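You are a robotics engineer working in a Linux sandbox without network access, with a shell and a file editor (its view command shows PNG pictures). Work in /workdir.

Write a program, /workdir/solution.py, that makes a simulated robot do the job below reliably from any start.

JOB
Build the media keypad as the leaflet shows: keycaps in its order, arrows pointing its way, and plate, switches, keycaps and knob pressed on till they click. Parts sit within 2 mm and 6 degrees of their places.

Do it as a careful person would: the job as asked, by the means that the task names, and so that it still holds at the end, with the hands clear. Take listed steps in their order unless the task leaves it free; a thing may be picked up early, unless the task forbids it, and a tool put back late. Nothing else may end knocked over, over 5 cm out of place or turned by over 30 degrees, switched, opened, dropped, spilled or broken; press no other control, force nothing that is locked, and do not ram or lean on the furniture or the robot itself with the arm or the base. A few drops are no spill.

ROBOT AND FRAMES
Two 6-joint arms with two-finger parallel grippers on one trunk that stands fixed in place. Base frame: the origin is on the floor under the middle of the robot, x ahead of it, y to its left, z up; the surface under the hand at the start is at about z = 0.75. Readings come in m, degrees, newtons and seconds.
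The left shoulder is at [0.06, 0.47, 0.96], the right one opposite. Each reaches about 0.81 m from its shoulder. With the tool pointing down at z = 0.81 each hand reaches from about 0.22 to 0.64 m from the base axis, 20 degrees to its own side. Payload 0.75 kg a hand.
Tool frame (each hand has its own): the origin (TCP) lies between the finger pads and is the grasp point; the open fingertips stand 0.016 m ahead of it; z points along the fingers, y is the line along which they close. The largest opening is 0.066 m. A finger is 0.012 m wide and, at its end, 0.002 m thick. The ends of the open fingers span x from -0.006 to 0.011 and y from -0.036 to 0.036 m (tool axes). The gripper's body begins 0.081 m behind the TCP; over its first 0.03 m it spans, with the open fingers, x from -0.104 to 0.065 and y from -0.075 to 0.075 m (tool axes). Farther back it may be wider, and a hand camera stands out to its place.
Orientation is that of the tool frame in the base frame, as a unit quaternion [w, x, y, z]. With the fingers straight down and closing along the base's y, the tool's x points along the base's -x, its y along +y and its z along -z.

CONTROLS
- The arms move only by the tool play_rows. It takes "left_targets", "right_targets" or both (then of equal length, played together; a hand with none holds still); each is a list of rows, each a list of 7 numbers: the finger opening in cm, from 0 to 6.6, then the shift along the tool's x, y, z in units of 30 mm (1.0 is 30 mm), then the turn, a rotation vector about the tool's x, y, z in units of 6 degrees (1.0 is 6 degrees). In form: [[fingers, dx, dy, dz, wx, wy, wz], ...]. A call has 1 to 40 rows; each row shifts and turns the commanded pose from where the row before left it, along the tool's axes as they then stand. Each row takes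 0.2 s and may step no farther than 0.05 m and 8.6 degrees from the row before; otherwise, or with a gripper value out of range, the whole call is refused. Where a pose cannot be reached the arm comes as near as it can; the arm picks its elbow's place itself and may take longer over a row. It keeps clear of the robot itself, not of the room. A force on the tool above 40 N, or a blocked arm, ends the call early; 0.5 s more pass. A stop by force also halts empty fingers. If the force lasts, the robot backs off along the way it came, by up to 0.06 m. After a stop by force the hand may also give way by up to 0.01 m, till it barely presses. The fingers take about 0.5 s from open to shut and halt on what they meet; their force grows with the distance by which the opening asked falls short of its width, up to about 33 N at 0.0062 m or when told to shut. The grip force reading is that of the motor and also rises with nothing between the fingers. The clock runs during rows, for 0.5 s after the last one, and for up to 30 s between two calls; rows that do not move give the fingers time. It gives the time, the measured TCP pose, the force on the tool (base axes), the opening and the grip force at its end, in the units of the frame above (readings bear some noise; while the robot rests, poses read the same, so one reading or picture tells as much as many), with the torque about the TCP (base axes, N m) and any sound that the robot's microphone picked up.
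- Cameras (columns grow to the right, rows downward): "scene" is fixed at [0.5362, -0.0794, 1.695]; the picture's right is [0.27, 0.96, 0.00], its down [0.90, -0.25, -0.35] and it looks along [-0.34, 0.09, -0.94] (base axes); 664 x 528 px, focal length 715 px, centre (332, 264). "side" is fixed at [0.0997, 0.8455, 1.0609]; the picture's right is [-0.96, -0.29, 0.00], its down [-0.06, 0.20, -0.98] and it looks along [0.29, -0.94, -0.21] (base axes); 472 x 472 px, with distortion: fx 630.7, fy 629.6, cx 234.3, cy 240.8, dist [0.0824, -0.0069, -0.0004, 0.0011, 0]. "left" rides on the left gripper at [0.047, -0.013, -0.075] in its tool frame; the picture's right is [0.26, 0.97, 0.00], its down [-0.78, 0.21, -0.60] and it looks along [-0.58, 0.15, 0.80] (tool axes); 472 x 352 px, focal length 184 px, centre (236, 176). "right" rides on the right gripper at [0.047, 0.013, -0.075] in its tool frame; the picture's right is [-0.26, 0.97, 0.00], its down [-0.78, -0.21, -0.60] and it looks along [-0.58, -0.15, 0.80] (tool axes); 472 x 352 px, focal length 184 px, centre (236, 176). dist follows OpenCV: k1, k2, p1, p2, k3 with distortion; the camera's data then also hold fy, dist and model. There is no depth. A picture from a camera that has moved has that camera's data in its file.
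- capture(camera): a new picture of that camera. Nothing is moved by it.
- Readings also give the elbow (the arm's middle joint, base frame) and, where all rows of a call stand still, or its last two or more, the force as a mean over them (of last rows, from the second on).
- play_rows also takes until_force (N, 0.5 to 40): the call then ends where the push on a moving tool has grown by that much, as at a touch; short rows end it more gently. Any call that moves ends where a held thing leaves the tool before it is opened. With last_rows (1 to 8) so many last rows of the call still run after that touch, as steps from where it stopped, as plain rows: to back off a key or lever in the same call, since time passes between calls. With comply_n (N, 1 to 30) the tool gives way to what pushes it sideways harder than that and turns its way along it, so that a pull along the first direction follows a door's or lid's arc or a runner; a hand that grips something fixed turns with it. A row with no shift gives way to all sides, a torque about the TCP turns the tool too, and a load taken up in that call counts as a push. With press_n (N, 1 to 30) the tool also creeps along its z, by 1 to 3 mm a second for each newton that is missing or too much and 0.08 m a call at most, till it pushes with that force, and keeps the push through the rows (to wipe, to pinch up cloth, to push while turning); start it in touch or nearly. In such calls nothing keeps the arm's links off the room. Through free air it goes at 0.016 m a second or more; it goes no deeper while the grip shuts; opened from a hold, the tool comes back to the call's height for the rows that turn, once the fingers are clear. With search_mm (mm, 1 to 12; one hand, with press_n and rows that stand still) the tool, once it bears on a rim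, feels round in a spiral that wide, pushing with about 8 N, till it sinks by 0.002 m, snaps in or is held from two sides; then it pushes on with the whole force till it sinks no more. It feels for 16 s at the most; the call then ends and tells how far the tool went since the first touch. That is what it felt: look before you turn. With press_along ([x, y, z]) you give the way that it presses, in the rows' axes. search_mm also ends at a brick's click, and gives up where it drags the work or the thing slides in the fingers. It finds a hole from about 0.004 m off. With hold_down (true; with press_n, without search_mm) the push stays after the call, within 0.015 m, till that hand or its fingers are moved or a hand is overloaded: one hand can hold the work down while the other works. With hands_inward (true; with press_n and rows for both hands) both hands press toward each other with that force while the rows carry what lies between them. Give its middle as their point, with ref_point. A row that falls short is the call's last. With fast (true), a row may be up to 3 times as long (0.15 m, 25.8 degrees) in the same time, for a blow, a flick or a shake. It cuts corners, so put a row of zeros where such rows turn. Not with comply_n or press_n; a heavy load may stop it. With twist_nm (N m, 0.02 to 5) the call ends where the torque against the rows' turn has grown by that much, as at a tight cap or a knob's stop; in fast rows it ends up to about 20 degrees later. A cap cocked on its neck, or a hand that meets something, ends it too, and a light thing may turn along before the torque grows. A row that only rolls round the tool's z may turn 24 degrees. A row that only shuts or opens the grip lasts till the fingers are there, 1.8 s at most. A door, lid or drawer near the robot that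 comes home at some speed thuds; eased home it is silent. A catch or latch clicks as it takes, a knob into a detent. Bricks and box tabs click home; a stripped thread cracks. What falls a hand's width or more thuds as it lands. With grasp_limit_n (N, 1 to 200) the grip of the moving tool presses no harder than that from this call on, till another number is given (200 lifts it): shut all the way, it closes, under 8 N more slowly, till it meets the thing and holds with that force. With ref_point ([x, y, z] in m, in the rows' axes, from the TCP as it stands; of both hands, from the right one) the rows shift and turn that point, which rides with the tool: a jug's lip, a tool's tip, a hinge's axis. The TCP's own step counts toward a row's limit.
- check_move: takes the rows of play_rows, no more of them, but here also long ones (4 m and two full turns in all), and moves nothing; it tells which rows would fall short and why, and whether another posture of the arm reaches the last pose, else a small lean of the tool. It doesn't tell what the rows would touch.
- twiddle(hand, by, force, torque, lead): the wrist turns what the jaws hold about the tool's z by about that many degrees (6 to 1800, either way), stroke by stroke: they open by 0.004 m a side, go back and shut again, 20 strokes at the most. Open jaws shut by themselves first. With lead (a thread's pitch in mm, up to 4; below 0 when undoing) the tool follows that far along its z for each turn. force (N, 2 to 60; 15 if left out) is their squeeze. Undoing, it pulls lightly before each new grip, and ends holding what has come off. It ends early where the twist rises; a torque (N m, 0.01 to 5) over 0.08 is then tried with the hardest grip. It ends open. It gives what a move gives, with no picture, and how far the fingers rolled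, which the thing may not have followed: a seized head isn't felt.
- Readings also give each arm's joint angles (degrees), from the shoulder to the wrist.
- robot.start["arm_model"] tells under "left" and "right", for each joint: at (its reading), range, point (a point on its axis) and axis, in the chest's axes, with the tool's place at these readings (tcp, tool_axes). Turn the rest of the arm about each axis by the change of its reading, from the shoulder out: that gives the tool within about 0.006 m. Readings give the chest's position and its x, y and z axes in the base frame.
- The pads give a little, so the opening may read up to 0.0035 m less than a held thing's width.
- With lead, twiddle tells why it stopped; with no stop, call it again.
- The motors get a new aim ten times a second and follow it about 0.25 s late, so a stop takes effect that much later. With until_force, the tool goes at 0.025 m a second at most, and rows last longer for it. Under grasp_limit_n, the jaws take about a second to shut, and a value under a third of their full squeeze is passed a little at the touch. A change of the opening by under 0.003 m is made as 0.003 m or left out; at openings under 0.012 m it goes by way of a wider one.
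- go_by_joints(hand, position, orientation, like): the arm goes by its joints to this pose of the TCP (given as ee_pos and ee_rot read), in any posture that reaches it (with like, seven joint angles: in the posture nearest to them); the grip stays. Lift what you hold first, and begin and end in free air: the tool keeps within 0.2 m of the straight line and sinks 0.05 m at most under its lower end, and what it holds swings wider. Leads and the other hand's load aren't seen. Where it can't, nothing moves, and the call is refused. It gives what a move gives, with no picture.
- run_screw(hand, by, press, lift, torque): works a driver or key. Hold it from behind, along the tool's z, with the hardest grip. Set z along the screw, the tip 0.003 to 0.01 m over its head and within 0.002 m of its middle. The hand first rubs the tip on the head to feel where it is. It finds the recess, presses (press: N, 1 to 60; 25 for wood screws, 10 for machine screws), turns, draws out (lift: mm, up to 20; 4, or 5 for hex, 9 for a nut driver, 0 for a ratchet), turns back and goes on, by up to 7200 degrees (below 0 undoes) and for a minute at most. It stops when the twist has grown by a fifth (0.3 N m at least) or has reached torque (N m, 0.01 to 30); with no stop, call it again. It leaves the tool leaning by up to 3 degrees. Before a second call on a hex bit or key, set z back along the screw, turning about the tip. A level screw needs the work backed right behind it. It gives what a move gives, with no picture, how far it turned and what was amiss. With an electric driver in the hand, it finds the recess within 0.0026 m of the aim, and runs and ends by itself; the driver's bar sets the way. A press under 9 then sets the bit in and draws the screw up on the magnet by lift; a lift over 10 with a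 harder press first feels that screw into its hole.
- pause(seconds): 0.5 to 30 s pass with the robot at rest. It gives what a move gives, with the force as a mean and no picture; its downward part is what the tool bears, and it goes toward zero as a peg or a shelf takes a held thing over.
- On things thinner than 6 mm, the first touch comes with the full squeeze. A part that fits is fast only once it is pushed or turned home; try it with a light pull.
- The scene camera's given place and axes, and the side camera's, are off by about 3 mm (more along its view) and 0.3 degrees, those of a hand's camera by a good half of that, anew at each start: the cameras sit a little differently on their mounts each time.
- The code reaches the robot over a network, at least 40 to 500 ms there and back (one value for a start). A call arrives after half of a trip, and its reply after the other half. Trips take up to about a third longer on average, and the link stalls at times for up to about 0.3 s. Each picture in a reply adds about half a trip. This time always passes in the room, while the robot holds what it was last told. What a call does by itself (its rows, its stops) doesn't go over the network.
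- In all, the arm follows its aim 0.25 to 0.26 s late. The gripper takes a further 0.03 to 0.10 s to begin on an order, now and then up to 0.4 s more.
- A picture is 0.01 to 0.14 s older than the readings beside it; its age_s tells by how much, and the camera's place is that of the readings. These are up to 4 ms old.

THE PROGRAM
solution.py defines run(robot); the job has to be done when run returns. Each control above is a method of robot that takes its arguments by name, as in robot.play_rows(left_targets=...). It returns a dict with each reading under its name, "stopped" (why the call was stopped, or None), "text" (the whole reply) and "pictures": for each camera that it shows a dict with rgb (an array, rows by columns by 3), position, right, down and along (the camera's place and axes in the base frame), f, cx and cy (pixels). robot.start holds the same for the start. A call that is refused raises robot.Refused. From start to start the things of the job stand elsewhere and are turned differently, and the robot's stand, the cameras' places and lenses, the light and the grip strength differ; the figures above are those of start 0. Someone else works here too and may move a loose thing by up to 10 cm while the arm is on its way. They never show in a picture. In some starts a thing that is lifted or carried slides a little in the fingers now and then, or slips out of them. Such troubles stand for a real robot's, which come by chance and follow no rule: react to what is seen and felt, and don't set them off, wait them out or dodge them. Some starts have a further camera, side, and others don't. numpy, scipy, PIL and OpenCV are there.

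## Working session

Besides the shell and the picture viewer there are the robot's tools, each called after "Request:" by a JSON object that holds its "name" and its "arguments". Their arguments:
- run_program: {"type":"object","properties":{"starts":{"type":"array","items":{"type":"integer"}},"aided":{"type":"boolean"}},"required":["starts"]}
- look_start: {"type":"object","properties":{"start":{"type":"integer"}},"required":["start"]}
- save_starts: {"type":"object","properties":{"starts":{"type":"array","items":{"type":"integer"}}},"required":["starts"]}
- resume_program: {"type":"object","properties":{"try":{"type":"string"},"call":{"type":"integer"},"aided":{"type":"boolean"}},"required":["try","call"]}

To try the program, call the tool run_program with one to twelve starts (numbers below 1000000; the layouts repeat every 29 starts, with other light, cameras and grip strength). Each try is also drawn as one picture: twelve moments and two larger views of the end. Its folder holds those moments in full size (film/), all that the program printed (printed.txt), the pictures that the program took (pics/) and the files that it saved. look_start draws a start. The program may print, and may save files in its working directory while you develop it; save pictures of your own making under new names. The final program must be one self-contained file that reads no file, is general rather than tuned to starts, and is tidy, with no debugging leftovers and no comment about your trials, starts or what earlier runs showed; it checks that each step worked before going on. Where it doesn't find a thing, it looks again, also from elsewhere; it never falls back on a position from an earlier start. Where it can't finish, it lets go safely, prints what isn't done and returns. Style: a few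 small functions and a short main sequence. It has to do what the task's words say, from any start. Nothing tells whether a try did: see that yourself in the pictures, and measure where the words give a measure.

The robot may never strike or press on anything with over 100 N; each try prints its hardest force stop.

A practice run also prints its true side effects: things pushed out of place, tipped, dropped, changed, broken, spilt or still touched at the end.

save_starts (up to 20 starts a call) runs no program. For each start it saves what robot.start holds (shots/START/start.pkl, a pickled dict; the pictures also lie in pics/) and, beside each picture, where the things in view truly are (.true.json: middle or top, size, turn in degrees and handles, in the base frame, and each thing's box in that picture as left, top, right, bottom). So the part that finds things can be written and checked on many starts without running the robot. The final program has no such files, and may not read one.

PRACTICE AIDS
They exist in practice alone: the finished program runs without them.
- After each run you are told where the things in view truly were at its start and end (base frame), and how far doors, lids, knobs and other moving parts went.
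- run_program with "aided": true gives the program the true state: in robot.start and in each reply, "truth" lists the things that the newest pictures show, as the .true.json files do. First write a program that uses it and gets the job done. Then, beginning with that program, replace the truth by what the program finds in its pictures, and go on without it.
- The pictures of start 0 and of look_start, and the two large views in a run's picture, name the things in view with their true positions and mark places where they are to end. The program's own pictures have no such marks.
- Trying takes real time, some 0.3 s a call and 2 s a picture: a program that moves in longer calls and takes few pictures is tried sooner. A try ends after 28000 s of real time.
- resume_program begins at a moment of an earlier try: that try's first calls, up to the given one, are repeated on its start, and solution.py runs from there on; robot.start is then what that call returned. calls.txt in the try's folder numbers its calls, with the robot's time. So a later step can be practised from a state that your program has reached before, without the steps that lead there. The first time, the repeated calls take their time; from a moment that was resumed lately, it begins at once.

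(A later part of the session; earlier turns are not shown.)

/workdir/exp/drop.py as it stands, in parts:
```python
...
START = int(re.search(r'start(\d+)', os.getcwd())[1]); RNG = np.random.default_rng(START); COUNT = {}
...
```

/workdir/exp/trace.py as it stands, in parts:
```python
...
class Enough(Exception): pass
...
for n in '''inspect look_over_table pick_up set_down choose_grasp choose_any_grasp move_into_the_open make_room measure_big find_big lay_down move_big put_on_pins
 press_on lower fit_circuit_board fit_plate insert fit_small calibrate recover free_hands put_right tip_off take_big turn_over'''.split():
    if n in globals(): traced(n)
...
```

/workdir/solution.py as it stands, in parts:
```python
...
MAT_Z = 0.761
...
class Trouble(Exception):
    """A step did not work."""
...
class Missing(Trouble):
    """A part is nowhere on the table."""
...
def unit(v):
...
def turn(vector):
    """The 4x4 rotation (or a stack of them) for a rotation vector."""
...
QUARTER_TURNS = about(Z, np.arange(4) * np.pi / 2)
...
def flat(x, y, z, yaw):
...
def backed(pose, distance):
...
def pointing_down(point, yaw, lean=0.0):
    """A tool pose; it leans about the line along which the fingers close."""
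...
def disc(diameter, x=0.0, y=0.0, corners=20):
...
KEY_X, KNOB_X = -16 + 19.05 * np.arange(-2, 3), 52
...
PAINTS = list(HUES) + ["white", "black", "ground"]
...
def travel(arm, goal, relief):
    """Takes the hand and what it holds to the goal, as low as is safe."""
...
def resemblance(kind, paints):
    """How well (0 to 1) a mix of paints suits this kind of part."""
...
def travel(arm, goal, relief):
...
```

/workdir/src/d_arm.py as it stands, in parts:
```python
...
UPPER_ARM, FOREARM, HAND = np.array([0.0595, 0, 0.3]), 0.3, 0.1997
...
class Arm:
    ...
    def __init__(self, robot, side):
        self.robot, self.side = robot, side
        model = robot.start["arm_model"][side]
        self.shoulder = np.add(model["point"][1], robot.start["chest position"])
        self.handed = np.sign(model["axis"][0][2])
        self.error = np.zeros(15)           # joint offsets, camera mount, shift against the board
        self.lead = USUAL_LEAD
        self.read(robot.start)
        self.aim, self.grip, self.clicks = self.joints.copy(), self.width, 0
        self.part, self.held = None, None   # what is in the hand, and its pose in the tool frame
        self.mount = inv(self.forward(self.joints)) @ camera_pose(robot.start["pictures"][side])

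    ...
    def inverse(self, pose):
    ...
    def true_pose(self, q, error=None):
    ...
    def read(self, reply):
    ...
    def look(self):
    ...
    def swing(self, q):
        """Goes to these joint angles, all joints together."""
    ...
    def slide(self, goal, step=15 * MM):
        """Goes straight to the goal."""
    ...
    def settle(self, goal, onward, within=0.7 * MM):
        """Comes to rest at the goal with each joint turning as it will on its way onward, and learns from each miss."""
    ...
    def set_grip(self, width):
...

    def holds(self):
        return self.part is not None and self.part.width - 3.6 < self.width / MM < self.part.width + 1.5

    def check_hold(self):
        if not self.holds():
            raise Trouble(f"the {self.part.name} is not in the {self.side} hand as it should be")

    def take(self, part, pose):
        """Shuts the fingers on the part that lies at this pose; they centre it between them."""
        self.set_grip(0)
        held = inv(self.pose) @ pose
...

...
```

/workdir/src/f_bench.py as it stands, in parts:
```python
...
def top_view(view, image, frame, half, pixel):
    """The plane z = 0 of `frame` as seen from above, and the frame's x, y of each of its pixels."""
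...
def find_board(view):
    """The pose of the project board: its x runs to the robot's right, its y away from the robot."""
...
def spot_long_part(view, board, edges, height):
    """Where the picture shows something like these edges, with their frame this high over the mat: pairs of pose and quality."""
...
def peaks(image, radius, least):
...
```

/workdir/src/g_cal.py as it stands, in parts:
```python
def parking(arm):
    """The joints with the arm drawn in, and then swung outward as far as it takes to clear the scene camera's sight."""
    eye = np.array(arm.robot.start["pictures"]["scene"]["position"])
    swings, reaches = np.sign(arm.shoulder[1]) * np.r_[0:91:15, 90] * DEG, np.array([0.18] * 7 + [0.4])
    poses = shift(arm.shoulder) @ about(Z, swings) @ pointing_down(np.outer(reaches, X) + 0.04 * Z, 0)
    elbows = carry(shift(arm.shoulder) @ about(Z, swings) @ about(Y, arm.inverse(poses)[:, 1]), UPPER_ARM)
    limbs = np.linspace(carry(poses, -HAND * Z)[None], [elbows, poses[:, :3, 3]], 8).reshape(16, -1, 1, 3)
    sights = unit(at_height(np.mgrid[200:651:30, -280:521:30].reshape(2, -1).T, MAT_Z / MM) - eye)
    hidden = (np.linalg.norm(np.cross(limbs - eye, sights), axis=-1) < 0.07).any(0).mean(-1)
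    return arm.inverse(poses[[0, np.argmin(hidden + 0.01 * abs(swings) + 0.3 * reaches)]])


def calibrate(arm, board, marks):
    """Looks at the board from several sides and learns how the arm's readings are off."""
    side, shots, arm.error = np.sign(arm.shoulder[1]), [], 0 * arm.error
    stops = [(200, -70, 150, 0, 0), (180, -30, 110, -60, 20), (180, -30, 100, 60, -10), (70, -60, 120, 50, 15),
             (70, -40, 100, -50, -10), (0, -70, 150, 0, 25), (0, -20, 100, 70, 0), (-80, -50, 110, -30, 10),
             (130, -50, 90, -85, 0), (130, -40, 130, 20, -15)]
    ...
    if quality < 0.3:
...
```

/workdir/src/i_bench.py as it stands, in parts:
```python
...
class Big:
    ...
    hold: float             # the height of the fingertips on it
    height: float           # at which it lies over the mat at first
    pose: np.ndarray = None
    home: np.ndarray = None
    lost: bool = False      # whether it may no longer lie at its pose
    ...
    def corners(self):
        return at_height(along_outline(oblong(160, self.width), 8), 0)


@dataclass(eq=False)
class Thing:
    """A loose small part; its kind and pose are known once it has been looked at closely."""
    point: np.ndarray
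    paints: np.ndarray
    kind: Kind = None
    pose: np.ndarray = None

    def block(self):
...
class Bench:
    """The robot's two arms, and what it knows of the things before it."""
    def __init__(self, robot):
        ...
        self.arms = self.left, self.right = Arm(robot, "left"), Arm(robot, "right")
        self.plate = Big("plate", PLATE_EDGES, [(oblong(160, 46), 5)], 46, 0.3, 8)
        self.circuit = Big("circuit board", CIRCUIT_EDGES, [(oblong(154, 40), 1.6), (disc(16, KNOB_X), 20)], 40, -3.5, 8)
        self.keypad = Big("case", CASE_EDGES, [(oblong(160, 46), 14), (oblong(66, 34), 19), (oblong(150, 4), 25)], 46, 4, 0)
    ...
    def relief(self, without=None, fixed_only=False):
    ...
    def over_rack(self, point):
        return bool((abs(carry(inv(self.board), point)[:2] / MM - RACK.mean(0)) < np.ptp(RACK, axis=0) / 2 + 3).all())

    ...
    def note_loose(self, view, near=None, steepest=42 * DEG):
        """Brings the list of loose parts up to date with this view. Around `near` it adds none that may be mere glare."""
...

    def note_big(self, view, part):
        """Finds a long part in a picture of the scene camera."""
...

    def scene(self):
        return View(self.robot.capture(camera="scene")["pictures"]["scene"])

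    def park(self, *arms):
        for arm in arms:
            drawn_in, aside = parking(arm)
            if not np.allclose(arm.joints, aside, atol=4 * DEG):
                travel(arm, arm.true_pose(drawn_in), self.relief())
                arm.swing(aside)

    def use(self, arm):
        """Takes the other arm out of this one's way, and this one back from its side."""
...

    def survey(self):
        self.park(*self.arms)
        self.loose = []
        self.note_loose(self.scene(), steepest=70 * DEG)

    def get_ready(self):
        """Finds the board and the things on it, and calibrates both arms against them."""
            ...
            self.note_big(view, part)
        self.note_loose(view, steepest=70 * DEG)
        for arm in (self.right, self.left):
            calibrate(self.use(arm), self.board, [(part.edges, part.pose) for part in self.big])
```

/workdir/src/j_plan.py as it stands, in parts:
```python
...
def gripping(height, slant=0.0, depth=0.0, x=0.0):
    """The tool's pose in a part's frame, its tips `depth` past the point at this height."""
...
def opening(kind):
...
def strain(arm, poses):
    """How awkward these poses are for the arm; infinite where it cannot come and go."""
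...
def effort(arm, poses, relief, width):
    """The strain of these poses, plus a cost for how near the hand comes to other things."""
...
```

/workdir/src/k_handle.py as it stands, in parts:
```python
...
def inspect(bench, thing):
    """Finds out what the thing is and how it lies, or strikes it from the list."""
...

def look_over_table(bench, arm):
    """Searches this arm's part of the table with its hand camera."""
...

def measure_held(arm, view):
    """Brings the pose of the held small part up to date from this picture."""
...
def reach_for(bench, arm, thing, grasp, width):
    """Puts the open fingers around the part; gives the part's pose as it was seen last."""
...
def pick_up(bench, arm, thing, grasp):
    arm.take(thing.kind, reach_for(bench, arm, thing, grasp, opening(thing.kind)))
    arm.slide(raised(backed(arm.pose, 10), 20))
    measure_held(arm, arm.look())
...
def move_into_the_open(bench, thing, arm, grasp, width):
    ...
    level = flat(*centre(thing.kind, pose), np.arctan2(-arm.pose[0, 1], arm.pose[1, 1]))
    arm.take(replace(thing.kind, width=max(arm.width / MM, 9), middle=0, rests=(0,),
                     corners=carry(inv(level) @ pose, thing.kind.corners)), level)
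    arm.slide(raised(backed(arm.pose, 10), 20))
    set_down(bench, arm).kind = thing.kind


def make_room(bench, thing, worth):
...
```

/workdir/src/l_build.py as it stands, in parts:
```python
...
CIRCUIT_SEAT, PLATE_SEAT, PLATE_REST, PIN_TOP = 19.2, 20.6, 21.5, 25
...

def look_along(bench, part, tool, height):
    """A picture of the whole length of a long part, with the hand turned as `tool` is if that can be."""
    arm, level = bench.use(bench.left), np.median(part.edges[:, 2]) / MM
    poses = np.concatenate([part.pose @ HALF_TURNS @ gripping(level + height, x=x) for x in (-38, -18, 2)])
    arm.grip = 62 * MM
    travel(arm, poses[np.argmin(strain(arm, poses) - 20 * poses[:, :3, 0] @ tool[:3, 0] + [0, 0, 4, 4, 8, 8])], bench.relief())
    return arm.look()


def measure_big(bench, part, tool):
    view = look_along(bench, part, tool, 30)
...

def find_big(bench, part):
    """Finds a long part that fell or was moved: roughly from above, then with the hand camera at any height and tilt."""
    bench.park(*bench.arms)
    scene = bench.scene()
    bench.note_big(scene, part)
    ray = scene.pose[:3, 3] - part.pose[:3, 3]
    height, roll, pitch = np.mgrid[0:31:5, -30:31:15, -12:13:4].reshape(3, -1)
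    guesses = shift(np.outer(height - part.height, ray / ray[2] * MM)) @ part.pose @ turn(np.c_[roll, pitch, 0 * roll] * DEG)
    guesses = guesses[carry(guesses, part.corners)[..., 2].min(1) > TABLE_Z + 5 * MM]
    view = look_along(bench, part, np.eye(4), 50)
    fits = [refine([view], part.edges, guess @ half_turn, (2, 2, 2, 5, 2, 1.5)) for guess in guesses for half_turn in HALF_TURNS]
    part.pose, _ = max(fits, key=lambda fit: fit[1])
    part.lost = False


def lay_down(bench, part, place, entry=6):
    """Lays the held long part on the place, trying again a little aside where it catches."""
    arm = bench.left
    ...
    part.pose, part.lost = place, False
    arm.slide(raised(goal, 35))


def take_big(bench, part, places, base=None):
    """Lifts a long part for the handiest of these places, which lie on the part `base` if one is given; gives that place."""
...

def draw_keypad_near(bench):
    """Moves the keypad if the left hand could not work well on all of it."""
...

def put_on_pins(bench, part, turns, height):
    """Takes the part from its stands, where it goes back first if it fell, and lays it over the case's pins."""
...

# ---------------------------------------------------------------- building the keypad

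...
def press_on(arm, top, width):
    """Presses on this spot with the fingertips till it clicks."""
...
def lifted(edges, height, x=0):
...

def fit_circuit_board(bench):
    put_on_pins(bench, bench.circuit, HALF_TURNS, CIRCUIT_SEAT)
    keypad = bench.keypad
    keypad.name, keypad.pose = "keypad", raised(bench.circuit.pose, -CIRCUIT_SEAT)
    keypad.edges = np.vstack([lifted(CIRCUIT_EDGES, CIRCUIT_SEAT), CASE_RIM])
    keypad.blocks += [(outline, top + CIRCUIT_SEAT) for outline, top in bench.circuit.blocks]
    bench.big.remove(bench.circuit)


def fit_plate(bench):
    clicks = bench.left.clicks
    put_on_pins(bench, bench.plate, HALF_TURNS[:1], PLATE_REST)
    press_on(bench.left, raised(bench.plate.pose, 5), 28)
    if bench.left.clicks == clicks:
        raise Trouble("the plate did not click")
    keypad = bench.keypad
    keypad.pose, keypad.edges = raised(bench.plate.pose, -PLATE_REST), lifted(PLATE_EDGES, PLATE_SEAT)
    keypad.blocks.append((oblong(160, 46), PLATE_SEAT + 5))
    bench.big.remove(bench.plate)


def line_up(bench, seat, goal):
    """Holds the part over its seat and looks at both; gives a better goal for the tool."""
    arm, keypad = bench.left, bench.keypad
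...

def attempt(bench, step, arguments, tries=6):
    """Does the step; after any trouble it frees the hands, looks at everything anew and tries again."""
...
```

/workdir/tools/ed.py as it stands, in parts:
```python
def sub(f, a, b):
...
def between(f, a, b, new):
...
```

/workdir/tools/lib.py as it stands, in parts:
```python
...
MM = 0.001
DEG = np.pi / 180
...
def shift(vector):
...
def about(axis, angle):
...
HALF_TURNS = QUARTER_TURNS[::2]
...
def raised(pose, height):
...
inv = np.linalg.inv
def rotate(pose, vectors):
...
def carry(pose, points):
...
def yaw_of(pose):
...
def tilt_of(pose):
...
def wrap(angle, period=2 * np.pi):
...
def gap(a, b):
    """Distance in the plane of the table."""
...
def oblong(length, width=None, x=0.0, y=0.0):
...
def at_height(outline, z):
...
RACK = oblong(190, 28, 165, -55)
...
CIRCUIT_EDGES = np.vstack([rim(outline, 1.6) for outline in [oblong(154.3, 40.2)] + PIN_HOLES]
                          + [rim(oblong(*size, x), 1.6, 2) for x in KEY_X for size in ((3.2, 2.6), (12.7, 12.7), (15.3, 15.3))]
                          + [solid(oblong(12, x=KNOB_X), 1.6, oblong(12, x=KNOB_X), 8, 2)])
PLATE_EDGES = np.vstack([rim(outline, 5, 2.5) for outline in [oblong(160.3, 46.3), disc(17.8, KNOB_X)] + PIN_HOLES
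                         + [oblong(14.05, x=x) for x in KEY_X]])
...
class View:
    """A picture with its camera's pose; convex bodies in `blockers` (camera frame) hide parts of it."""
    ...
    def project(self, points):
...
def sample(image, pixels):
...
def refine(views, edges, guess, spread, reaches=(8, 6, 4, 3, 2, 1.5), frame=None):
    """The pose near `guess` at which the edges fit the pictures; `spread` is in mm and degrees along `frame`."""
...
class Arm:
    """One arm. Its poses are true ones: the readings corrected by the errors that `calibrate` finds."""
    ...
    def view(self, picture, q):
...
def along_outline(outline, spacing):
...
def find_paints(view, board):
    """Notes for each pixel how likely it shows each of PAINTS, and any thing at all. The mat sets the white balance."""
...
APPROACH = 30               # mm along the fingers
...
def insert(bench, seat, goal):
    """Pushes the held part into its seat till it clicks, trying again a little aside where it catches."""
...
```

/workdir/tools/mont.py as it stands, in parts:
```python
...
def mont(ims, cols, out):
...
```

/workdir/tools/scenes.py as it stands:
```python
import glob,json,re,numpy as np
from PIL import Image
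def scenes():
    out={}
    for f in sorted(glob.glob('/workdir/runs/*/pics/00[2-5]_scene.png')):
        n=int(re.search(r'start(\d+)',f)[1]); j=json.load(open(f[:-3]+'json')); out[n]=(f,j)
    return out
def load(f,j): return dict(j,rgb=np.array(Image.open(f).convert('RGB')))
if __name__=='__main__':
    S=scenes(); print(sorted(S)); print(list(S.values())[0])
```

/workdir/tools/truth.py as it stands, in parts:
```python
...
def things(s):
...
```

```bash
cd /workdir/tools && cat > /tmp/e.py <<'E'
import sys; sys.path.insert(0,'/workdir/tools')
from ed import *
between('f_bench.py','def spot_long_part(','def peaks(','''def spot_long_part(view, board, edges, height, roll):
    """Where the picture shows something like these edges, this high over the mat and so far rolled: pairs of pose and quality."""
    level = np.median(edges[:, 2])
    frame, pixel, flat_edges = raised(board, height) @ shift(level * Z), 1.5 * MM, edges[abs(edges[:, 2] - level) < 6 * MM]
    tops = [top_view(view, view.image[..., colour], frame, (0.39, 0.17), pixel) for colour in range(3)]
    slopes = np.array([np.gradient(np.log(top + 20)) for top, _ in tops])
    lines = ((slopes[:, 1] + 1j * slopes[:, 0]) ** 2).sum(0)
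    lines = [cv2.GaussianBlur(half / (abs(lines) + 0.03), (0, 0), 0.7) for half in (lines.real, lines.imag)]
    eye = (inv(frame) @ view.pose)[:3, 3]
    flatten = np.array([1, 1j, -(eye[0] + 1j * eye[1]) / eye[2]])
    spins, scores = about(Z, np.arange(0, 360, 2) * DEG) @ about(X, roll) @ shift(-level * Z), []
    for spin in spins:
        cells = np.round(carry(spin, flat_edges[:, :3]) @ flatten / pixel) + 62 + 62j
        pattern = np.zeros((125, 125), complex)
        np.add.at(pattern, (cells.imag.astype(int), cells.real.astype(int)), -(rotate(spin, flat_edges[:, 3:6]) @ flatten) ** 2)
        scores.append(sum(cv2.filter2D(image, -1, half, borderType=cv2.BORDER_CONSTANT)
                          for image, half in zip(lines, (pattern.real, pattern.imag))))
    best, spin = np.max(scores, 0), np.argmax(scores, 0)
    guesses = [frame @ shift([*tops[0][1][peak], 0]) @ spins[spin[peak]] for peak in sorted(peaks(best, 2, 0), key=lambda peak: -best[peak])[:30]]
    return [refine([view], edges, guess @ half_turn, (2, 2, 0.1, 5, 4, 1.5), (3, 2, 1.5)) for guess in guesses for half_turn in HALF_TURNS]


''')
E
cat ed.py | head -20; python3 /tmp/e.py; python3 build.py >/dev/null; cat build.py | head -20
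cat > t_fb2.py <<'E'
from dv import *
import glob
from multiprocessing import Pool
jobs=[]
for d in sorted(glob.glob(f'/workdir/runs/{sys.argv[1]}*')):
    P=pickle.load(open(d+'/pics.pkl','rb')); seen=set()
    for i,(tag,pic,C,T,w,truth,fits,side) in enumerate(P):
        if tag=='scene' and truth and i and '62' not in d:
            for name in ('switch plate','circuit'):
                t=[t for t in truth if name in t['name']]
                if t and t[0]['tilt']>2:
                    t=t[0]; key=(name,round(t['centre'][0]*100),round(t['centre'][1]*100),round(t['tilt']/4))
                    if key not in seen: seen.add(key); jobs.append((d[-2:],i,name,t,pic,P[0][1]))
def one(j):
    s,i,name,t,pic,first=j; B,_=find_board(View(first)); v=View(pic); find_paints(v,B); E=PLATE_EDGES if 'plate' in name else CIRCUIT_EDGES; t0=time.process_time()
    F=[(q,p,roll) for roll in (-40,-22,0,22,40) for p,q in spot_long_part(v,B,E,10,roll*DEG)]
    pickle.dump((F,B,t,pic),open(f'/workdir/tmp/fb_{s}_{i}_{name[:3]}.pkl','wb'))
    inside = at_height(along_outline(oblong(150, 36), 5), np.median(E[:, 2]) / MM)
    good=lambda p:gap(p[:3,3],t['centre'])<.016 and abs(wrap(yaw_of(p)-t['yaw']*DEG,np.pi))<.1
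    d=lambda f:'q%.2f cov%.2f gr%.2f r%d T%d'%(f[0],sample(v.cover,v.project(carry(f[1],inside))).mean(),sample(v.shares[...,1],v.project(carry(f[1],inside))).mean(),f[2],tilt_of(f[1])/DEG) if f else '-'
    m=lambda c:max([f for f in F if c(f[1])],key=lambda f:f[0],default=None)
    return '%s %d %s T%d: right %s | wrong %s  %.0fs'%(s,i,name[:5],t['tilt'],d(m(good)),d(m(lambda p:not good(p))),time.process_time()-t0)
for l in Pool(2).imap(one,jobs): print(l)
E
python3 t_fb2.py 045
```

```text
def sub(f, a, b):
    s = open('/workdir/src/' + f).read(); assert s.count(a) == 1, (f, a, s.count(a)); open('/workdir/src/' + f, 'w').write(s.replace(a, b))
def between(f, a, b, new):
    s = open('/workdir/src/' + f).read(); i = s.index(a); j = s.index(b, i) if b else len(s); open('/workdir/src/' + f, 'w').write(s[:i] + new + s[j:])
import sys,glob
src=''.join(open(f).read() for f in sorted(glob.glob('/workdir/src/*.py')))
open('/workdir/tools/lib.py','w').write(src)
if len(sys.argv)>1 and sys.argv[1]!='-':
    src+='\n\n'+''.join(open(f).read()+'\n' for f in sys.argv[1:])
open('/workdir/solution.py','w').write(src)
58 3 circu T4: right q0.57 cov0.91 gr0.91 r0 T2 | wrong q0.46 cov0.40 gr0.00 r-22 T35  13s
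58 15 switc T37: right q0.62 cov0.55 gr0.00 r-40 T37 | wrong q0.50 cov0.82 gr0.00 r40 T42  13s
58 19 switc T41: right q0.36 cov0.92 gr0.00 r22 T26 | wrong q0.50 cov0.84 gr0.00 r40 T42  12s
58 19 circu T47: right q0.33 cov0.48 gr0.48 r22 T23 | wrong q0.47 cov0.41 gr0.00 r40 T54  12s
59 3 circu T25: right q0.68 cov0.88 gr0.88 r-22 T23 | wrong q0.53 cov0.70 gr0.69 r40 T41  12s
59 7 circu T28: right q0.67 cov0.88 gr0.88 r-22 T26 | wrong q0.53 cov0.71 gr0.71 r40 T43  11s
59 11 switc T11: right q0.62 cov0.87 gr0.00 r22 T22 | wrong q0.60 cov0.84 gr0.84 r-40 T37  12s
59 13 switc T10: right q0.76 cov0.97 gr0.00 r40 T27 | wrong q0.59 cov0.84 gr0.84 r-40 T36  12s
61 3 circu T4: right q0.45 cov0.91 gr0.91 r0 T2 | wrong q0.45 cov0.46 gr0.00 r22 T30  12s
64 3 circu T30: right q0.62 cov0.91 gr0.82 r40 T29 | wrong q0.52 cov0.77 gr0.67 r-22 T29  12s
66 7 switc T19: right q0.64 cov0.96 gr0.00 r-22 T18 | wrong q0.54 cov0.95 gr0.00 r40 T40  12s
66 7 circu T8: right q0.43 cov0.90 gr0.54 r0 T0 | wrong q0.48 cov0.62 gr0.00 r22 T33  11s
66 11 switc T18: right q0.62 cov0.96 gr0.00 r0 T16 | wrong q0.54 cov0.95 gr0.00 r40 T40  12s
67 3 circu T11: right q0.52 cov0.92 gr0.92 r-22 T12 | wrong q0.45 cov0.51 gr0.00 r-22 T30  12s
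67 14 switc T9: right q0.63 cov0.97 gr0.00 r0 T6 | wrong q0.56 cov0.89 gr0.86 r0 T6  11s
69 7 switc T29: right q0.56 cov0.96 gr0.00 r-22 T29 | wrong q0.53 cov0.93 gr0.00 r40 T37  12s
69 7 circu T18: right - | wrong q0.46 cov0.53 gr0.00 r-22 T30  11s
71 3 circu T4: right q0.62 cov0.92 gr0.92 r0 T3 | wrong q0.50 cov0.65 gr0.64 r0 T2  11s
71 15 switc T8: right q0.72 cov0.96 gr0.00 r0 T8 | wrong q0.54 cov0.77 gr0.00 r0 T9  11s
71 19 switc T13: right q0.58 cov0.96 gr0.00 r0 T14 | wrong q0.49 cov0.79 gr0.08 r0 T14  11s
71 23 circu T70: right - | wrong q0.46 cov0.56 gr0.00 r22 T28  11s
71 39 circu T101: right - | wrong q0.46 cov0.56 gr0.00 r-22 T28  11s
73 14 switc T12: right q0.68 cov0.97 gr0.00 r0 T11 | wrong q0.50 cov0.69 gr0.62 r0 T4  10s
73 14 circu T5: right q0.44 cov0.93 gr0.86 r0 T3 | wrong q0.48 cov0.42 gr0.00 r22 T24  10s
73 18 circu T90: right q0.12 cov0.32 gr0.05 r22 T21 | wrong q0.47 cov0.41 gr0.00 r-22 T24  10s
73 22 switc T3: right q0.65 cov0.94 gr0.16 r0 T1 | wrong q0.46 cov0.89 gr0.00 r0 T1  9s
73 22 circu T177: right q0.51 cov0.92 gr0.91 r0 T3 | wrong q0.48 cov0.42 gr0.00 r-22 T24  9s
73 28 circu T177: right q0.48 cov0.88 gr0.71 r0 T1 | wrong q0.48 cov0.40 gr0.00 r22 T24  9s
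```

```bash
cd /workdir/tools && cat > /tmp/e.py <<'E'
import sys; sys.path.insert(0,'/workdir/tools')
from ed import *
between('g_cal.py' if 'def parking' in open('/workdir/src/g_cal.py').read() else 'f_bench.py','def parking(','def calibrate(','''def parking(arm):
    """The arm's joints on its way out of the scene camera's sight: drawn in, then swung outward, then perhaps stretched."""
    eye = np.array(arm.robot.start["pictures"]["scene"]["position"])
    swings, reaches = np.sign(arm.shoulder[1]) * np.r_[0:121:15, 75:121:15] * DEG, np.repeat([0.18, 0.42], [9, 4])
    bases = shift(arm.shoulder) @ about(Z, swings)
    poses = bases @ pointing_down(np.outer(reaches, X) + 0.04 * Z, 0)
    stops = arm.inverse(poses)
    elbows, wrists = carry(bases @ about(Y, stops[:, 1]), UPPER_ARM), carry(poses, -HAND * Z)
    limbs = np.linspace([bases[:, :3, 3], elbows, wrists], [elbows, wrists, poses[:, :3, 3]], 5, axis=1).reshape(15, -1, 1, 3) - eye
    radii = np.r_[[0.05] * 10, 0.06, 0.08, 0.11, 0.08, 0.05][:, None, None]
    sights = unit(at_height(np.mgrid[230:581:30, -280:481:30].reshape(2, -1).T, MAT_Z / MM) - eye)
    hidden = ((np.linalg.norm(np.cross(limbs, sights), axis=-1) < radii) & ((limbs * sights).sum(-1) > -radii / 2)).any(0).mean(-1)
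    best = np.argmin(hidden + 0.01 * abs(swings) + 0.1 * reaches)
    return stops[np.unique([0, np.argmax(swings == swings[best]), best])]


''')
sub('i_bench.py','''            drawn_in, aside = parking(arm)
            if not np.allclose(arm.joints, aside, atol=4 * DEG):
                travel(arm, arm.true_pose(drawn_in), self.relief())
                arm.swing(aside)
''','''            stops = parking(arm)
            if not np.allclose(arm.joints, stops[-1], atol=4 * DEG):
                travel(arm, arm.true_pose(stops[0]), self.relief())
                for joints in stops[1:]:
                    arm.swing(joints)
''')
sub('i_bench.py','''        drawn_in, aside = parking(arm)
        if np.allclose(arm.joints, aside, atol=4 * DEG):
            arm.swing(drawn_in)
''','''        *way, parked = parking(arm)
        if np.allclose(arm.joints, parked, atol=4 * DEG):
            for joints in way[::-1]:
                arm.swing(joints)
''')
sub('i_bench.py','''    height: float           # at which it lies over the mat at first
''','''    height: float           # at which it lies over the mat at first
    handle: tuple = None    # x, width and hold of a bit by which it can be lifted from above, however it lies
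''')
sub('i_bench.py','''oblong(160, self.width), 8), 0)

''','''oblong(160, self.width), 8), 0)

    def on_stands(self):
        return (self.home is not None and gap(self.pose[:3, 3], self.home[:3, 3]) < 20 * MM
                and abs(carry(inv(self.home) @ self.pose, self.corners)[:, 2]).max() < 4 * MM)

    def lies_at(self, places):
        ends = at_height(oblong(146, 24), 0)
        return np.linalg.norm(carry(places, ends) - carry(self.pose, ends), axis=-1).max(-1).min() < 3.7 * MM

''')
sub('i_bench.py','46, 0.3, 8)','46, 0.3, 8, (KEY_X[2:4].mean(), 5, 1))')
sub('i_bench.py','(disc(16, KNOB_X), 20)], 40, -3.5, 8)','(disc(16, KNOB_X), 20)], 40, -3.5, 8,\n                           (KNOB_X, 12, 2.6))')
between('i_bench.py','    def note_big(','    def scene(','''    def note_big(self, view, part, rolls=(0,)):
        """Finds a long part in a picture from afar."""
        find_paints(view, self.board)
        green = view.shares[..., PAINTS.index("green")]
        paint = green if part is self.circuit else view.cover - green
        inside = at_height(along_outline(oblong(150, 36), 5), np.median(part.edges[:, 2]) / MM)
        homes = [other.home for other in self.big if other is not part and other.pose is not None and not other.lost and other.on_stands()]

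        def worth(fit):
            pose, quality = fit
            own = part.home is not None and gap(pose[:3, 3], part.home[:3, 3]) < 12 * MM
            taken = any(gap(pose[:3, 3], home[:3, 3]) < 25 * MM for home in homes)
            return quality + 0.3 * sample(paint, view.project(carry(pose, inside))).mean() + 0.15 * (own - self.over_rack(pose[:3, 3])) - taken

        part.pose, _ = max([fit for roll in rolls for fit in spot_long_part(view, self.board, part.edges, part.height, roll)], key=worth)

''')
sub('i_bench.py','''    def scene(self):
        return View(self.robot.capture(camera="scene")["pictures"]["scene"])
''','''    def scene(self):
        return View(self.robot.capture(camera="scene")["pictures"]["scene"])
''')
sub('f_bench.py','''(2, 2, 0.1, 5, 4, 1.5), (3, 2, 1.5)) for guess in guesses for half_turn in HALF_TURNS]''','''(2, 2, 0.1, *[0.1 if roll is None else 5] * 2, 1.5), (3, 2, 1.5))
            for guess in guesses for half_turn in HALF_TURNS]''') if 0 else None
# the arm
sub('d_arm.py','''        self.part, self.held = None, None   # what is in the hand, and its pose in the tool frame
''','''        self.part, self.held, self.span = None, None, 0     # what is in the hand, its pose there, and its width
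''')
between('d_arm.py','    def holds(','    def check_hold','''    def holds(self):
        return self.part is not None and self.span - 3.6 < self.width / MM < self.span + 1.5

''')
between('d_arm.py','    def take(',None,'''    def take(self, part, pose, width, middle):
        """Shuts the fingers on a bit of the part that lies at this pose; they centre that bit between them."""
        self.set_grip(0)
        held = inv(self.pose) @ pose
        self.part, self.held, self.span = part, shift(-carry(held, middle) * Y) @ held, width
        self.check_hold()

    def release(self):
        self.part = None
        self.set_grip((self.span + 11) * MM)


''')
sub('k_handle.py','''    arm.take(thing.kind, reach_for(bench, arm, thing, grasp, opening(thing.kind)))
''','''    kind = thing.kind
    arm.take(kind, reach_for(bench, arm, thing, grasp, opening(kind)), kind.width, kind.middle * MM * Z)
''')
sub('k_handle.py','''    arm.take(replace(thing.kind, width=max(arm.width / MM, 9), middle=0, rests=(0,),
                     corners=carry(inv(level) @ pose, thing.kind.corners)), level)
''','''    width, corners = max(arm.width / MM, 9), carry(inv(level) @ pose, thing.kind.corners)
    arm.take(replace(thing.kind, width=width, middle=0, rests=(0,), corners=corners), level, width, corners.mean(0))
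''')
between('k_handle.py','def look_over_table(','def measure_held(','''def overviews(bench, arms):
    """Pictures of the whole table: the scene camera's, then those of these hands."""
    bench.park(*bench.arms)
    yield bench.scene()
    for arm in arms:
        for x, y in itertools.product((-250, -120, 10, 140) if arm is bench.left else (310, 180), (-100, 90)):
            point = carry(bench.board, np.array([x, y, 0]) * MM)
            out = (point - arm.shoulder) * [1, 1, 0]
            goal = pointing_down(point, np.arctan2(out[1], out[0]) + np.pi * (y < 0), 0) @ shift(-0.1 * Z)
            if arm.reaches(goal):
                travel(bench.use(arm), goal, bench.relief())
                yield arm.look()


def identify(bench, kind):
    """Looks at the loose things that resemble this kind, till one is of it."""
    for _ in range(10):
        likely = [thing for thing in bench.loose if thing.kind is kind or not thing.kind and resemblance(kind, thing.paints) > 0.3]
        if not likely:
            break
        thing = max(likely, key=lambda thing: 2 if thing.kind else resemblance(kind, thing.paints))
        if thing.pose is None:
            inspect(bench, thing)
        if thing in bench.loose and thing.kind is kind:
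            return thing
    return None


def find(bench, kind):
    """A loose part of this kind whose pose is known."""
    if thing := identify(bench, kind):
        return thing
    for seen, view in enumerate(overviews(bench, bench.arms)):
        if seen:
            bench.note_loose(view)
        else:
            bench.list_anew(view)
        if thing := identify(bench, kind):
            return thing
    raise Missing(f"no {kind.name} is to be seen")


''')
sub('i_bench.py','''    def survey(self):
        self.park(*self.arms)
        self.loose = []
        self.note_loose(self.scene(), steepest=70 * DEG)
''','''    def list_anew(self, scene):
        self.loose = []
        self.note_loose(scene, steepest=70 * DEG)

    def survey(self):
        self.park(*self.arms)
        self.list_anew(self.scene())
''')
sub('i_bench.py','''        self.note_loose(view, steepest=70 * DEG)
        for arm''','''        self.list_anew(view)
        for arm''')
between('l_build.py','def look_along(','def measure_big(','''def look_along(bench, part, tool, height):
    """A picture of the whole length of a long part, with the hand turned as `tool` is if that can be."""
    arm, level = bench.use(bench.left), flat(*carry(part.pose, np.median(part.edges[:, 2]) * Z), yaw_of(part.pose))
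    poses = np.concatenate([level @ QUARTER_TURNS @ gripping(height, x=x) for x in (-38, -18, 2)])
    arm.grip = 62 * MM
    travel(arm, poses[np.argmin(strain(arm, poses) - 20 * poses[:, :3, 0] @ tool[:3, 0] + np.repeat([0, 4, 8], 4))], bench.relief())
    return arm.look()


''')
between('l_build.py','def find_big(','def lay_down(','''def find_big(bench, part):
    """Finds a long part that fell or was moved: roughly from afar, then with the hand camera at any height and tilt."""
    height, roll, pitch = np.mgrid[-5:26:5, -15:16:15, -12:13:4].reshape(3, -1)
    fits = []
    for view in overviews(bench, [bench.left]):
        bench.note_big(view, part, np.array([-40, -22, 0, 22, 40]) * DEG)
        ray = view.pose[:3, 3] - part.pose[:3, 3]
        guesses = shift(np.outer(height, ray / ray[2] * MM)) @ part.pose @ turn(np.c_[roll, pitch, 0 * roll] * DEG)
        close = look_along(bench, part, part.pose, 50)
        fits += [refine([close], part.edges, guess @ half_turn, (2, 2, 2, 5, 2, 1.5)) for guess in guesses for half_turn in HALF_TURNS]
        part.pose, quality = max(fits, key=lambda fit: fit[1])
        if quality > 0.5:
            break
    part.lost = False


''')
sub('l_build.py','''    arm.slide(raised(goal, 35))
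''','''    arm.slide(backed(goal, 35))
''')
between('l_build.py','def take_big(','def draw_keypad_near(','''def take_big(bench, part, places, base=None, by_handle=False):
    """Lifts a long part for the handiest of these places, which lie on the part `base` if one is given; gives that place."""
    arm, frame, steps = bench.left, lambda: base.pose if base else np.eye(4), np.arange(-2, 3)
    x, width, hold = part.handle if by_handle else (0, part.width, part.hold)
    if by_handle:
        grasps = shift(x * MM * X) @ QUARTER_TURNS[1::2] @ gripping(hold, 10 * steps[:, None] * DEG)
    else:
        grasps = HALF_TURNS @ shift(15 * steps[:, None, None] * MM * X) @ gripping(hold)
    grasps, width = grasps.reshape(-1, 4, 4), width
    costs = effort(arm, raised(part.pose @ grasps, 5), bench.relief(without=part), (width + 12) * MM).clip(0, 99) + np.repeat(steps, 2) ** 2
    costs = costs + strain(arm, part.pose @ grasps) + strain(arm, frame() @ places[:, None] @ grasps)
    if costs.min() == np.inf:
        raise Trouble(f"the left hand cannot get at the {part.name}")
    place, grasp = np.unravel_index(np.argmin(costs), costs.shape)
    place, grasp = places[place], grasps[grasp]
    if base:
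        measure_big(bench, base, base.pose @ place @ grasp)
    measure_big(bench, part, part.pose @ grasp)
    arm.grip, goal = (width + 12) * MM, part.pose @ grasp
    travel(arm, backed(goal, 25), bench.relief(without=part))
    arm.slide(backed(goal, 16))
    arm.settle(backed(goal, 10), goal[:3, 2], MM)
    arm.slide(goal, 3 * MM)
    part.lost = True
    arm.take(part, part.pose, width, np.array([x, 0, hold + 2]) * MM)
    arm.slide(raised(arm.pose, 40))
    return frame() @ place


''')
sub('l_build.py','grasps, width = grasps.reshape(-1, 4, 4), width','grasps = grasps.reshape(-1, 4, 4)')
between('l_build.py','def put_on_pins(','# ---------------------------------------------------------------- building','''def back_on_stands(bench, part):
    if not part.on_stands():
        lay_down(bench, part, take_big(bench, part, part.home @ HALF_TURNS, by_handle=True))


def put_on_pins(bench, part, base, places, entry):
    """Takes the part from its stands and lays it over the case's pins, at one of these places on the base."""
    place = take_big(bench, part, places, base)
    lay_down(bench, part, place, entry)
    measure_big(bench, part, bench.left.pose)
    if not part.lies_at(place):
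        raise Trouble(f"the {part.name} does not lie on its pins")


''')
between('l_build.py','def fit_circuit_board(','def line_up(','''def fit_circuit_board(bench):
    back_on_stands(bench, bench.circuit)
    draw_keypad_near(bench)
    put_on_pins(bench, bench.circuit, bench.keypad, raised(HALF_TURNS, CIRCUIT_SEAT), PIN_TOP - CIRCUIT_SEAT)


def fit_plate(bench):
    arm, (plate, circuit, keypad) = bench.left, bench.big
    if not arm.clicks:
        back_on_stands(bench, plate)
        measure_big(bench, circuit, arm.pose)
        if not circuit.lies_at(raised(keypad.pose @ HALF_TURNS, CIRCUIT_SEAT)):
            fit_circuit_board(bench)
        put_on_pins(bench, plate, circuit, raised(HALF_TURNS[:1], PLATE_REST - CIRCUIT_SEAT), PIN_TOP - PLATE_REST)
        press_on(arm, raised(plate.pose, 5), 28)
    if not arm.clicks:
        raise Trouble("the plate did not click")
    keypad.name, keypad.pose, keypad.edges = "keypad", raised(plate.pose, -PLATE_REST), lifted(PLATE_EDGES, PLATE_SEAT)
    keypad.blocks += [(oblong(160, 46), PLATE_SEAT + 5), (disc(16, KNOB_X), CIRCUIT_SEAT + 20)]
    bench.big = [keypad]


''')
E
python3 /tmp/e.py && python3 build.py && python3 -m pyflakes ../solution.py 2>&1 | head; grep -n "def gripping" -A3 ../src/j_plan.py
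```

```text
python3.13: No module named pyflakes
8:def gripping(height, slant=0.0, depth=0.0, x=0.0):
9-    """The tool's pose in a part's frame, its tips `depth` past the point at this height."""
10-    return pointing_down(np.array([x, 0, height]) * MM, 0, slant) @ shift(depth * MM * Z - FINGERTIP)
11-
```

```bash
cd /workdir/tools && cat > /tmp/e.py <<'E'
import sys; sys.path.insert(0,'/workdir/tools')
from ed import *
between('k_handle.py','def overviews(','def measure_held(','''def overviews(bench, arms):
    """Pictures of the whole table, each searched for loose parts: the scene camera's, then those of these hands."""
    yield bench.survey()
    for arm in arms:
        for x, y in itertools.product((-250, -120, 10, 140) if arm is bench.left else (310, 180), (-100, 90)):
            point = carry(bench.board, np.array([x, y, 0]) * MM)
            out = (point - arm.shoulder) * [1, 1, 0]
            goal = pointing_down(point, np.arctan2(out[1], out[0]) + np.pi * (y < 0), 0) @ shift(-0.1 * Z)
            if arm.reaches(goal):
                travel(bench.use(arm), goal, bench.relief())
                yield bench.note_loose(arm.look())


def find(bench, kind):
    """A loose part of this kind whose pose is known."""
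    for _ in itertools.chain([None], overviews(bench, bench.arms)):
        for _ in range(10):
            likely = [thing for thing in bench.loose if thing.kind is kind or not thing.kind and resemblance(kind, thing.paints) > 0.3]
            if not likely:
                break
            thing = max(likely, key=lambda thing: 2 if thing.kind else resemblance(kind, thing.paints))
            if thing.pose is None:
                inspect(bench, thing)
            if thing in bench.loose and thing.kind is kind:
                return thing
    raise Missing(f"no {kind.name} is to be seen")


''')
between('i_bench.py','    def list_anew(','    def get_ready(','''    def survey(self):
        self.park(*self.arms)
        self.loose = []
        return self.note_loose(self.scene(), steepest=70 * DEG)

''')
sub('i_bench.py','self.list_anew(view)','self.note_loose(view, steepest=70 * DEG)')
sub('i_bench.py','def note_big(self, view, part, rolls=(0,)):','def note_big(self, view, part):')
sub('i_bench.py','''"""Finds a long part in a picture from afar."""''','''"""Finds a long part in a picture from afar; a lost one may lean."""''')
sub('i_bench.py','''< 25 * MM for home in homes)''','''< 40 * MM for home in homes)''')
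sub('i_bench.py','''0.15 * (own - self.over_rack(pose[:3, 3])) - taken
''','''0.15 * (own - self.over_rack(pose[:3, 3]) - 2 * taken)
''')
sub('i_bench.py','''        part.pose, _ = max([fit for roll in rolls for fit in spot_long_part(view, self.board, part.edges, part.height, roll)], key=worth)
''','''        rolls, give = ((-40, -22, 0, 22, 40), 5) if part.lost else ((0,), 0.1)
        guesses = [guess for roll in rolls for guess in spot_long_part(view, self.board, part.edges, part.height, roll * DEG)]
        part.pose, _ = max([refine([view], part.edges, guess, (2, 2, 0.1, give, give, 1.5), (3, 2, 1.5)) for guess in guesses], key=worth)
''')
sub('f_bench.py','''    return [refine([view], edges, guess @ half_turn, (2, 2, 0.1, 5, 4, 1.5), (3, 2, 1.5)) for guess in guesses for half_turn in HALF_TURNS]''','''    return [guess @ half_turn for guess in guesses for half_turn in HALF_TURNS]''')
sub('f_bench.py','''"""Where the picture shows something like these edges, this high over the mat and so far rolled: pairs of pose and quality."""''','''"""Poses at which the picture shows something like these edges, this high over the mat and so far rolled."""''')
sub('l_build.py','''bench.note_big(view, part, np.array([-40, -22, 0, 22, 40]) * DEG)''','bench.note_big(view, part)')
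sub('l_build.py','''    travel(arm, backed(goal, 25), bench.relief(without=part))
''','''    travel(arm, backed(goal, APPROACH), bench.relief())
''')
sub('l_build.py','arguments, tries=6','arguments, tries=8')
E
python3 /tmp/e.py && python3 build.py && cat > t_big.py <<'E'
from dv import *
from truth import things
from multiprocessing import Pool
from scenes import *
S=scenes(); st=pickle.load(open('/workdir/shots/0/start.pkl','rb'))
def one(n):
    v=View(load(*S[n])); b=Bench(types.SimpleNamespace(start=st)); b.board,q=find_board(v); T=things(n%29)+things(n%29+29); out=''
    b.plate.home, b.circuit.home = b.board @ shift(np.array([[-195, -45, 8], [-195, 45, 8]]) * MM)
    for part,name in zip(b.big,('switch plate','circuit','case')):
        b.note_big(v,part); t=[x for x in T if name in x['name']][0]; p=part.pose
        if not(gap(p[:3,3],t['centre'])<.014 and abs(wrap(yaw_of(p)-t['yaw']*DEG,np.pi if name=='case' else 2*np.pi))<.06): out+=' BAD '+name
        if name!='case' and not part.on_stands(): out+=' off '+name
    return '%d%s'%(n,out)
print(' '.join(Pool(2).map(one,[int(a) for a in sys.argv[1:]] or sorted(S))))
E
python3 t_big.py; python3 - <<'E'
import sys; sys.path.insert(0,'/workdir/tools')
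from dv import *
import glob,json
for n in (0,8,15,22,203,222,226,227,236):
    st=pickle.load(open(f'/workdir/shots/{n}/start.pkl','rb')); r=types.SimpleNamespace(start=st)
    print(n,[(parking(Arm(r,h))[:,0]/DEG).round() for h in ('left','right')],end='; ')
st['pictures']['scene']['position']=[0.07,-.71,1.24]; print((parking(Arm(r,'right'))/DEG).round())
E
```

```text
0 [array([0.]), array([0.])]; 8 [array([0.]), array([0.])]; 15 [array([0.]), array([0.])]; 22 [array([ 0., 90.]), array([0.])]; 203 [array([0.]), array([0.])]; 222 [array([ 0., 90.]), array([0.])]; 226 [array([0.]), array([0.])]; 227 [array([0.]), array([0.])]; 236 [array([0.]), array([0.])]; [[   0.  -34.  132.    0.   82.    0.]
 [-105.  -34.  132.   -0.   82.   -0.]
 [-105.   12.   85.   -0.   82.   -0.]]multiprocessing.pool.RemoteTraceback: 
"""
Traceback (most recent call last):
  File "/workdir/tools/t_big.py", line 10, in one
    b.note_big(v,part); t=[x for x in T if name in x['name']][0]; p=part.pose
    ~~~~~~~~~~^^^^^^^^
  File "/workdir/tools/lib.py", line 1073, in note_big
    part.pose, _ = max([refine([view], part.edges, guess, (2, 2, 0.1, give, give, 1.5), (3, 2, 1.5)) for guess in guesses], key=worth)
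                   ~~~^^^^^^^^^^^^^^^^^^^^^^^^^^^^^^^^^^^^^^^^^^^^^^^^^^^^^^^^^^^^^^^^^^^^^^^^^^^^^^^^^^^^^^^^^^^^^^^^^^^^^^^^^^^^^^^^
  File "/workdir/tools/lib.py", line 1069, in worth
    return quality + 0.3 * sample(paint, view.project(carry(pose, inside))).mean() + 0.15 * (own - self.over_rack(pose[:3, 3]) - 2 * taken)
                                                                                             ~~~~^~~~~~~~~~~~~~~~~~~~~~~~~~~~~
TypeError: numpy boolean subtract, the `-` operator, is not supported, use the bitwise_xor, the `^` operator, or the logical_xor function instead.
"""

The above exception was the direct cause of the following exception:

Traceback (most recent call last):
  File "/workdir/tools/t_big.py", line 14, in <module>
    print(' '.join(Pool(2).map(one,[int(a) for a in sys.argv[1:]] or sorted(S))))
                   ~~~~~~~~~~~^^^^^^^^^^^^^^^^^^^^^^^^^^^^^^^^^^^^^^^^^^^^^^^^^
TypeError: numpy boolean subtract, the `-` operator, is not supported, use the bitwise_xor, the `^` operator, or the logical_xor function instead.
```

```bash
cd /workdir/tools && cat > /tmp/e.py <<'E'
import sys; sys.path.insert(0,'/workdir/tools')
from ed import *
sub('i_bench.py','''            return quality + 0.3 * sample(paint, view.project(carry(pose, inside))).mean() + 0.15 * (own - self.over_rack(pose[:3, 3]) - 2 * taken)
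''','''            painted = sample(paint, view.project(carry(pose, inside))).mean()
            return quality + 0.3 * painted + 0.15 * own - 0.3 * taken - 0.15 * self.over_rack(pose[:3, 3])
''')
sub('i_bench.py','return bool((abs(carry(inv(self.board), point)[:2] / MM - RACK.mean(0)) < np.ptp(RACK, axis=0) / 2 + 3).all())','return bool((abs(carry(inv(self.board), point)[:2] / MM - RACK.mean(0)) < np.ptp(RACK, axis=0) / 2 + 3).all())')
E
python3 /tmp/e.py && python3 build.py && python3 t_big.py; cd ..; sed -i 's/^ press_on lower/ back_on_stands press_on lower/' exp/trace.py; cat > exp/e22.py <<'E'
DROPS = {'circuit board': 1, 'plate': 1} if START % 3 else {'plate': 1}
if START in (62, 222, 227, 236, 226): DROPS = {'plate': 1}
def fit_small(*a): raise Enough('done')
STATE['most'] = 7
E
python3 tools/build.py exp/trace.py exp/drop.py exp/e22.py; grep -n "look_over_table" exp/*.py src/*.py | cut -c1-80
```

```text
0 1 2 BAD circuit BAD case 3 4 5 6 7 8 9 10 BAD circuit off circuit 11 12 13 14 15 16 17 18 19 21 22 26 29 31 33 34 36 39 41 42 49 51 53 55
exp/trace.py:58:for n in '''inspect look_over_table pick_up set_down choose_gras
```

```bash
cd /workdir/tools && cat > /tmp/c.py <<'E'
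import sys; sys.path.insert(0,'/workdir/tools')
from dv import *
from scenes import *
S=scenes(); ims=[]
for n in (2,10): print(S[n][0]); ims.append(cv2.imread(S[n][0]))
mont(ims,2,'/workdir/tmp/a.png')
import glob
print(glob.glob('/workdir/runs/044_start2/pics/00*png')[:12])
E
python3 /tmp/c.py
```

```text
/workdir/runs/044_start2/pics/003_scene.png
/workdir/runs/041_start10/pics/003_scene.png
['/workdir/runs/044_start2/pics/000_scene.png', '/workdir/runs/044_start2/pics/000_left.png', '/workdir/runs/044_start2/pics/003_scene.png', '/workdir/runs/044_start2/pics/000_right.png', '/workdir/runs/044_start2/pics/006_right.png', '/workdir/runs/044_start2/pics/000_side.png', '/workdir/runs/044_start2/pics/008_right.png']
```

View /workdir/tmp/a.png

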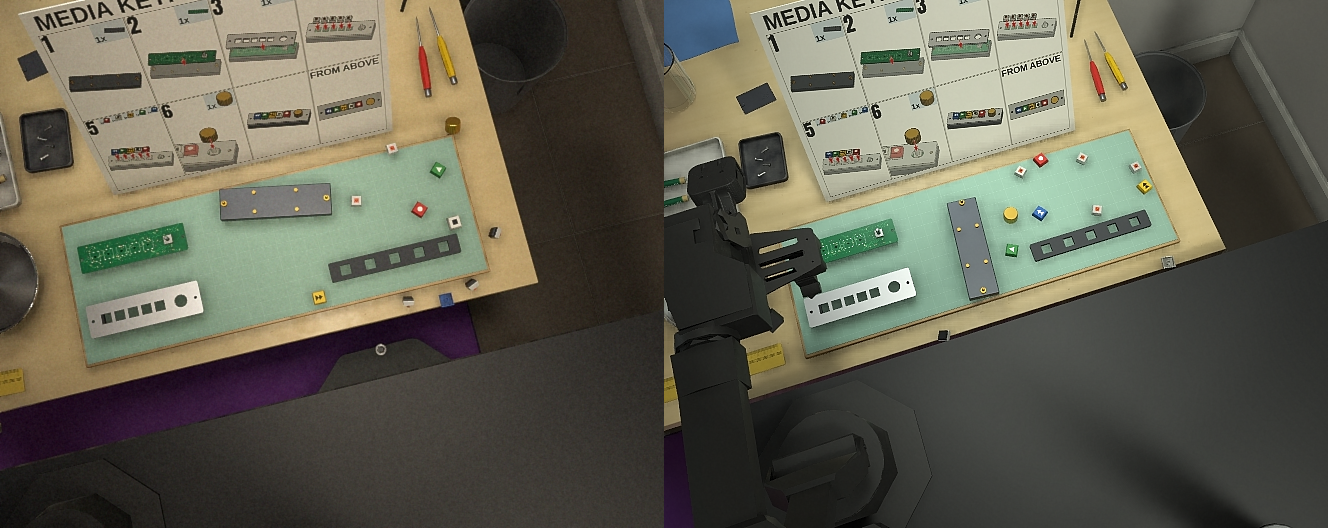

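```bash
cd /workdir/tools && sed 's/out+=. BAD .+name/out+=" BAD %s %s %.1f"%(name,((p[:3,3]-t["centre"])*1000).round(),wrap(yaw_of(p)-t["yaw"]*DEG)\/DEG)/' t_big.py > /tmp/t_big2.py && cp /tmp/t_big2.py t_big.py && python3 t_big.py 2
```

```text
2 BAD circuit [ 14.  -4. -10.] -0.4 BAD case [ 14.  -4. -13.] 179.3
```

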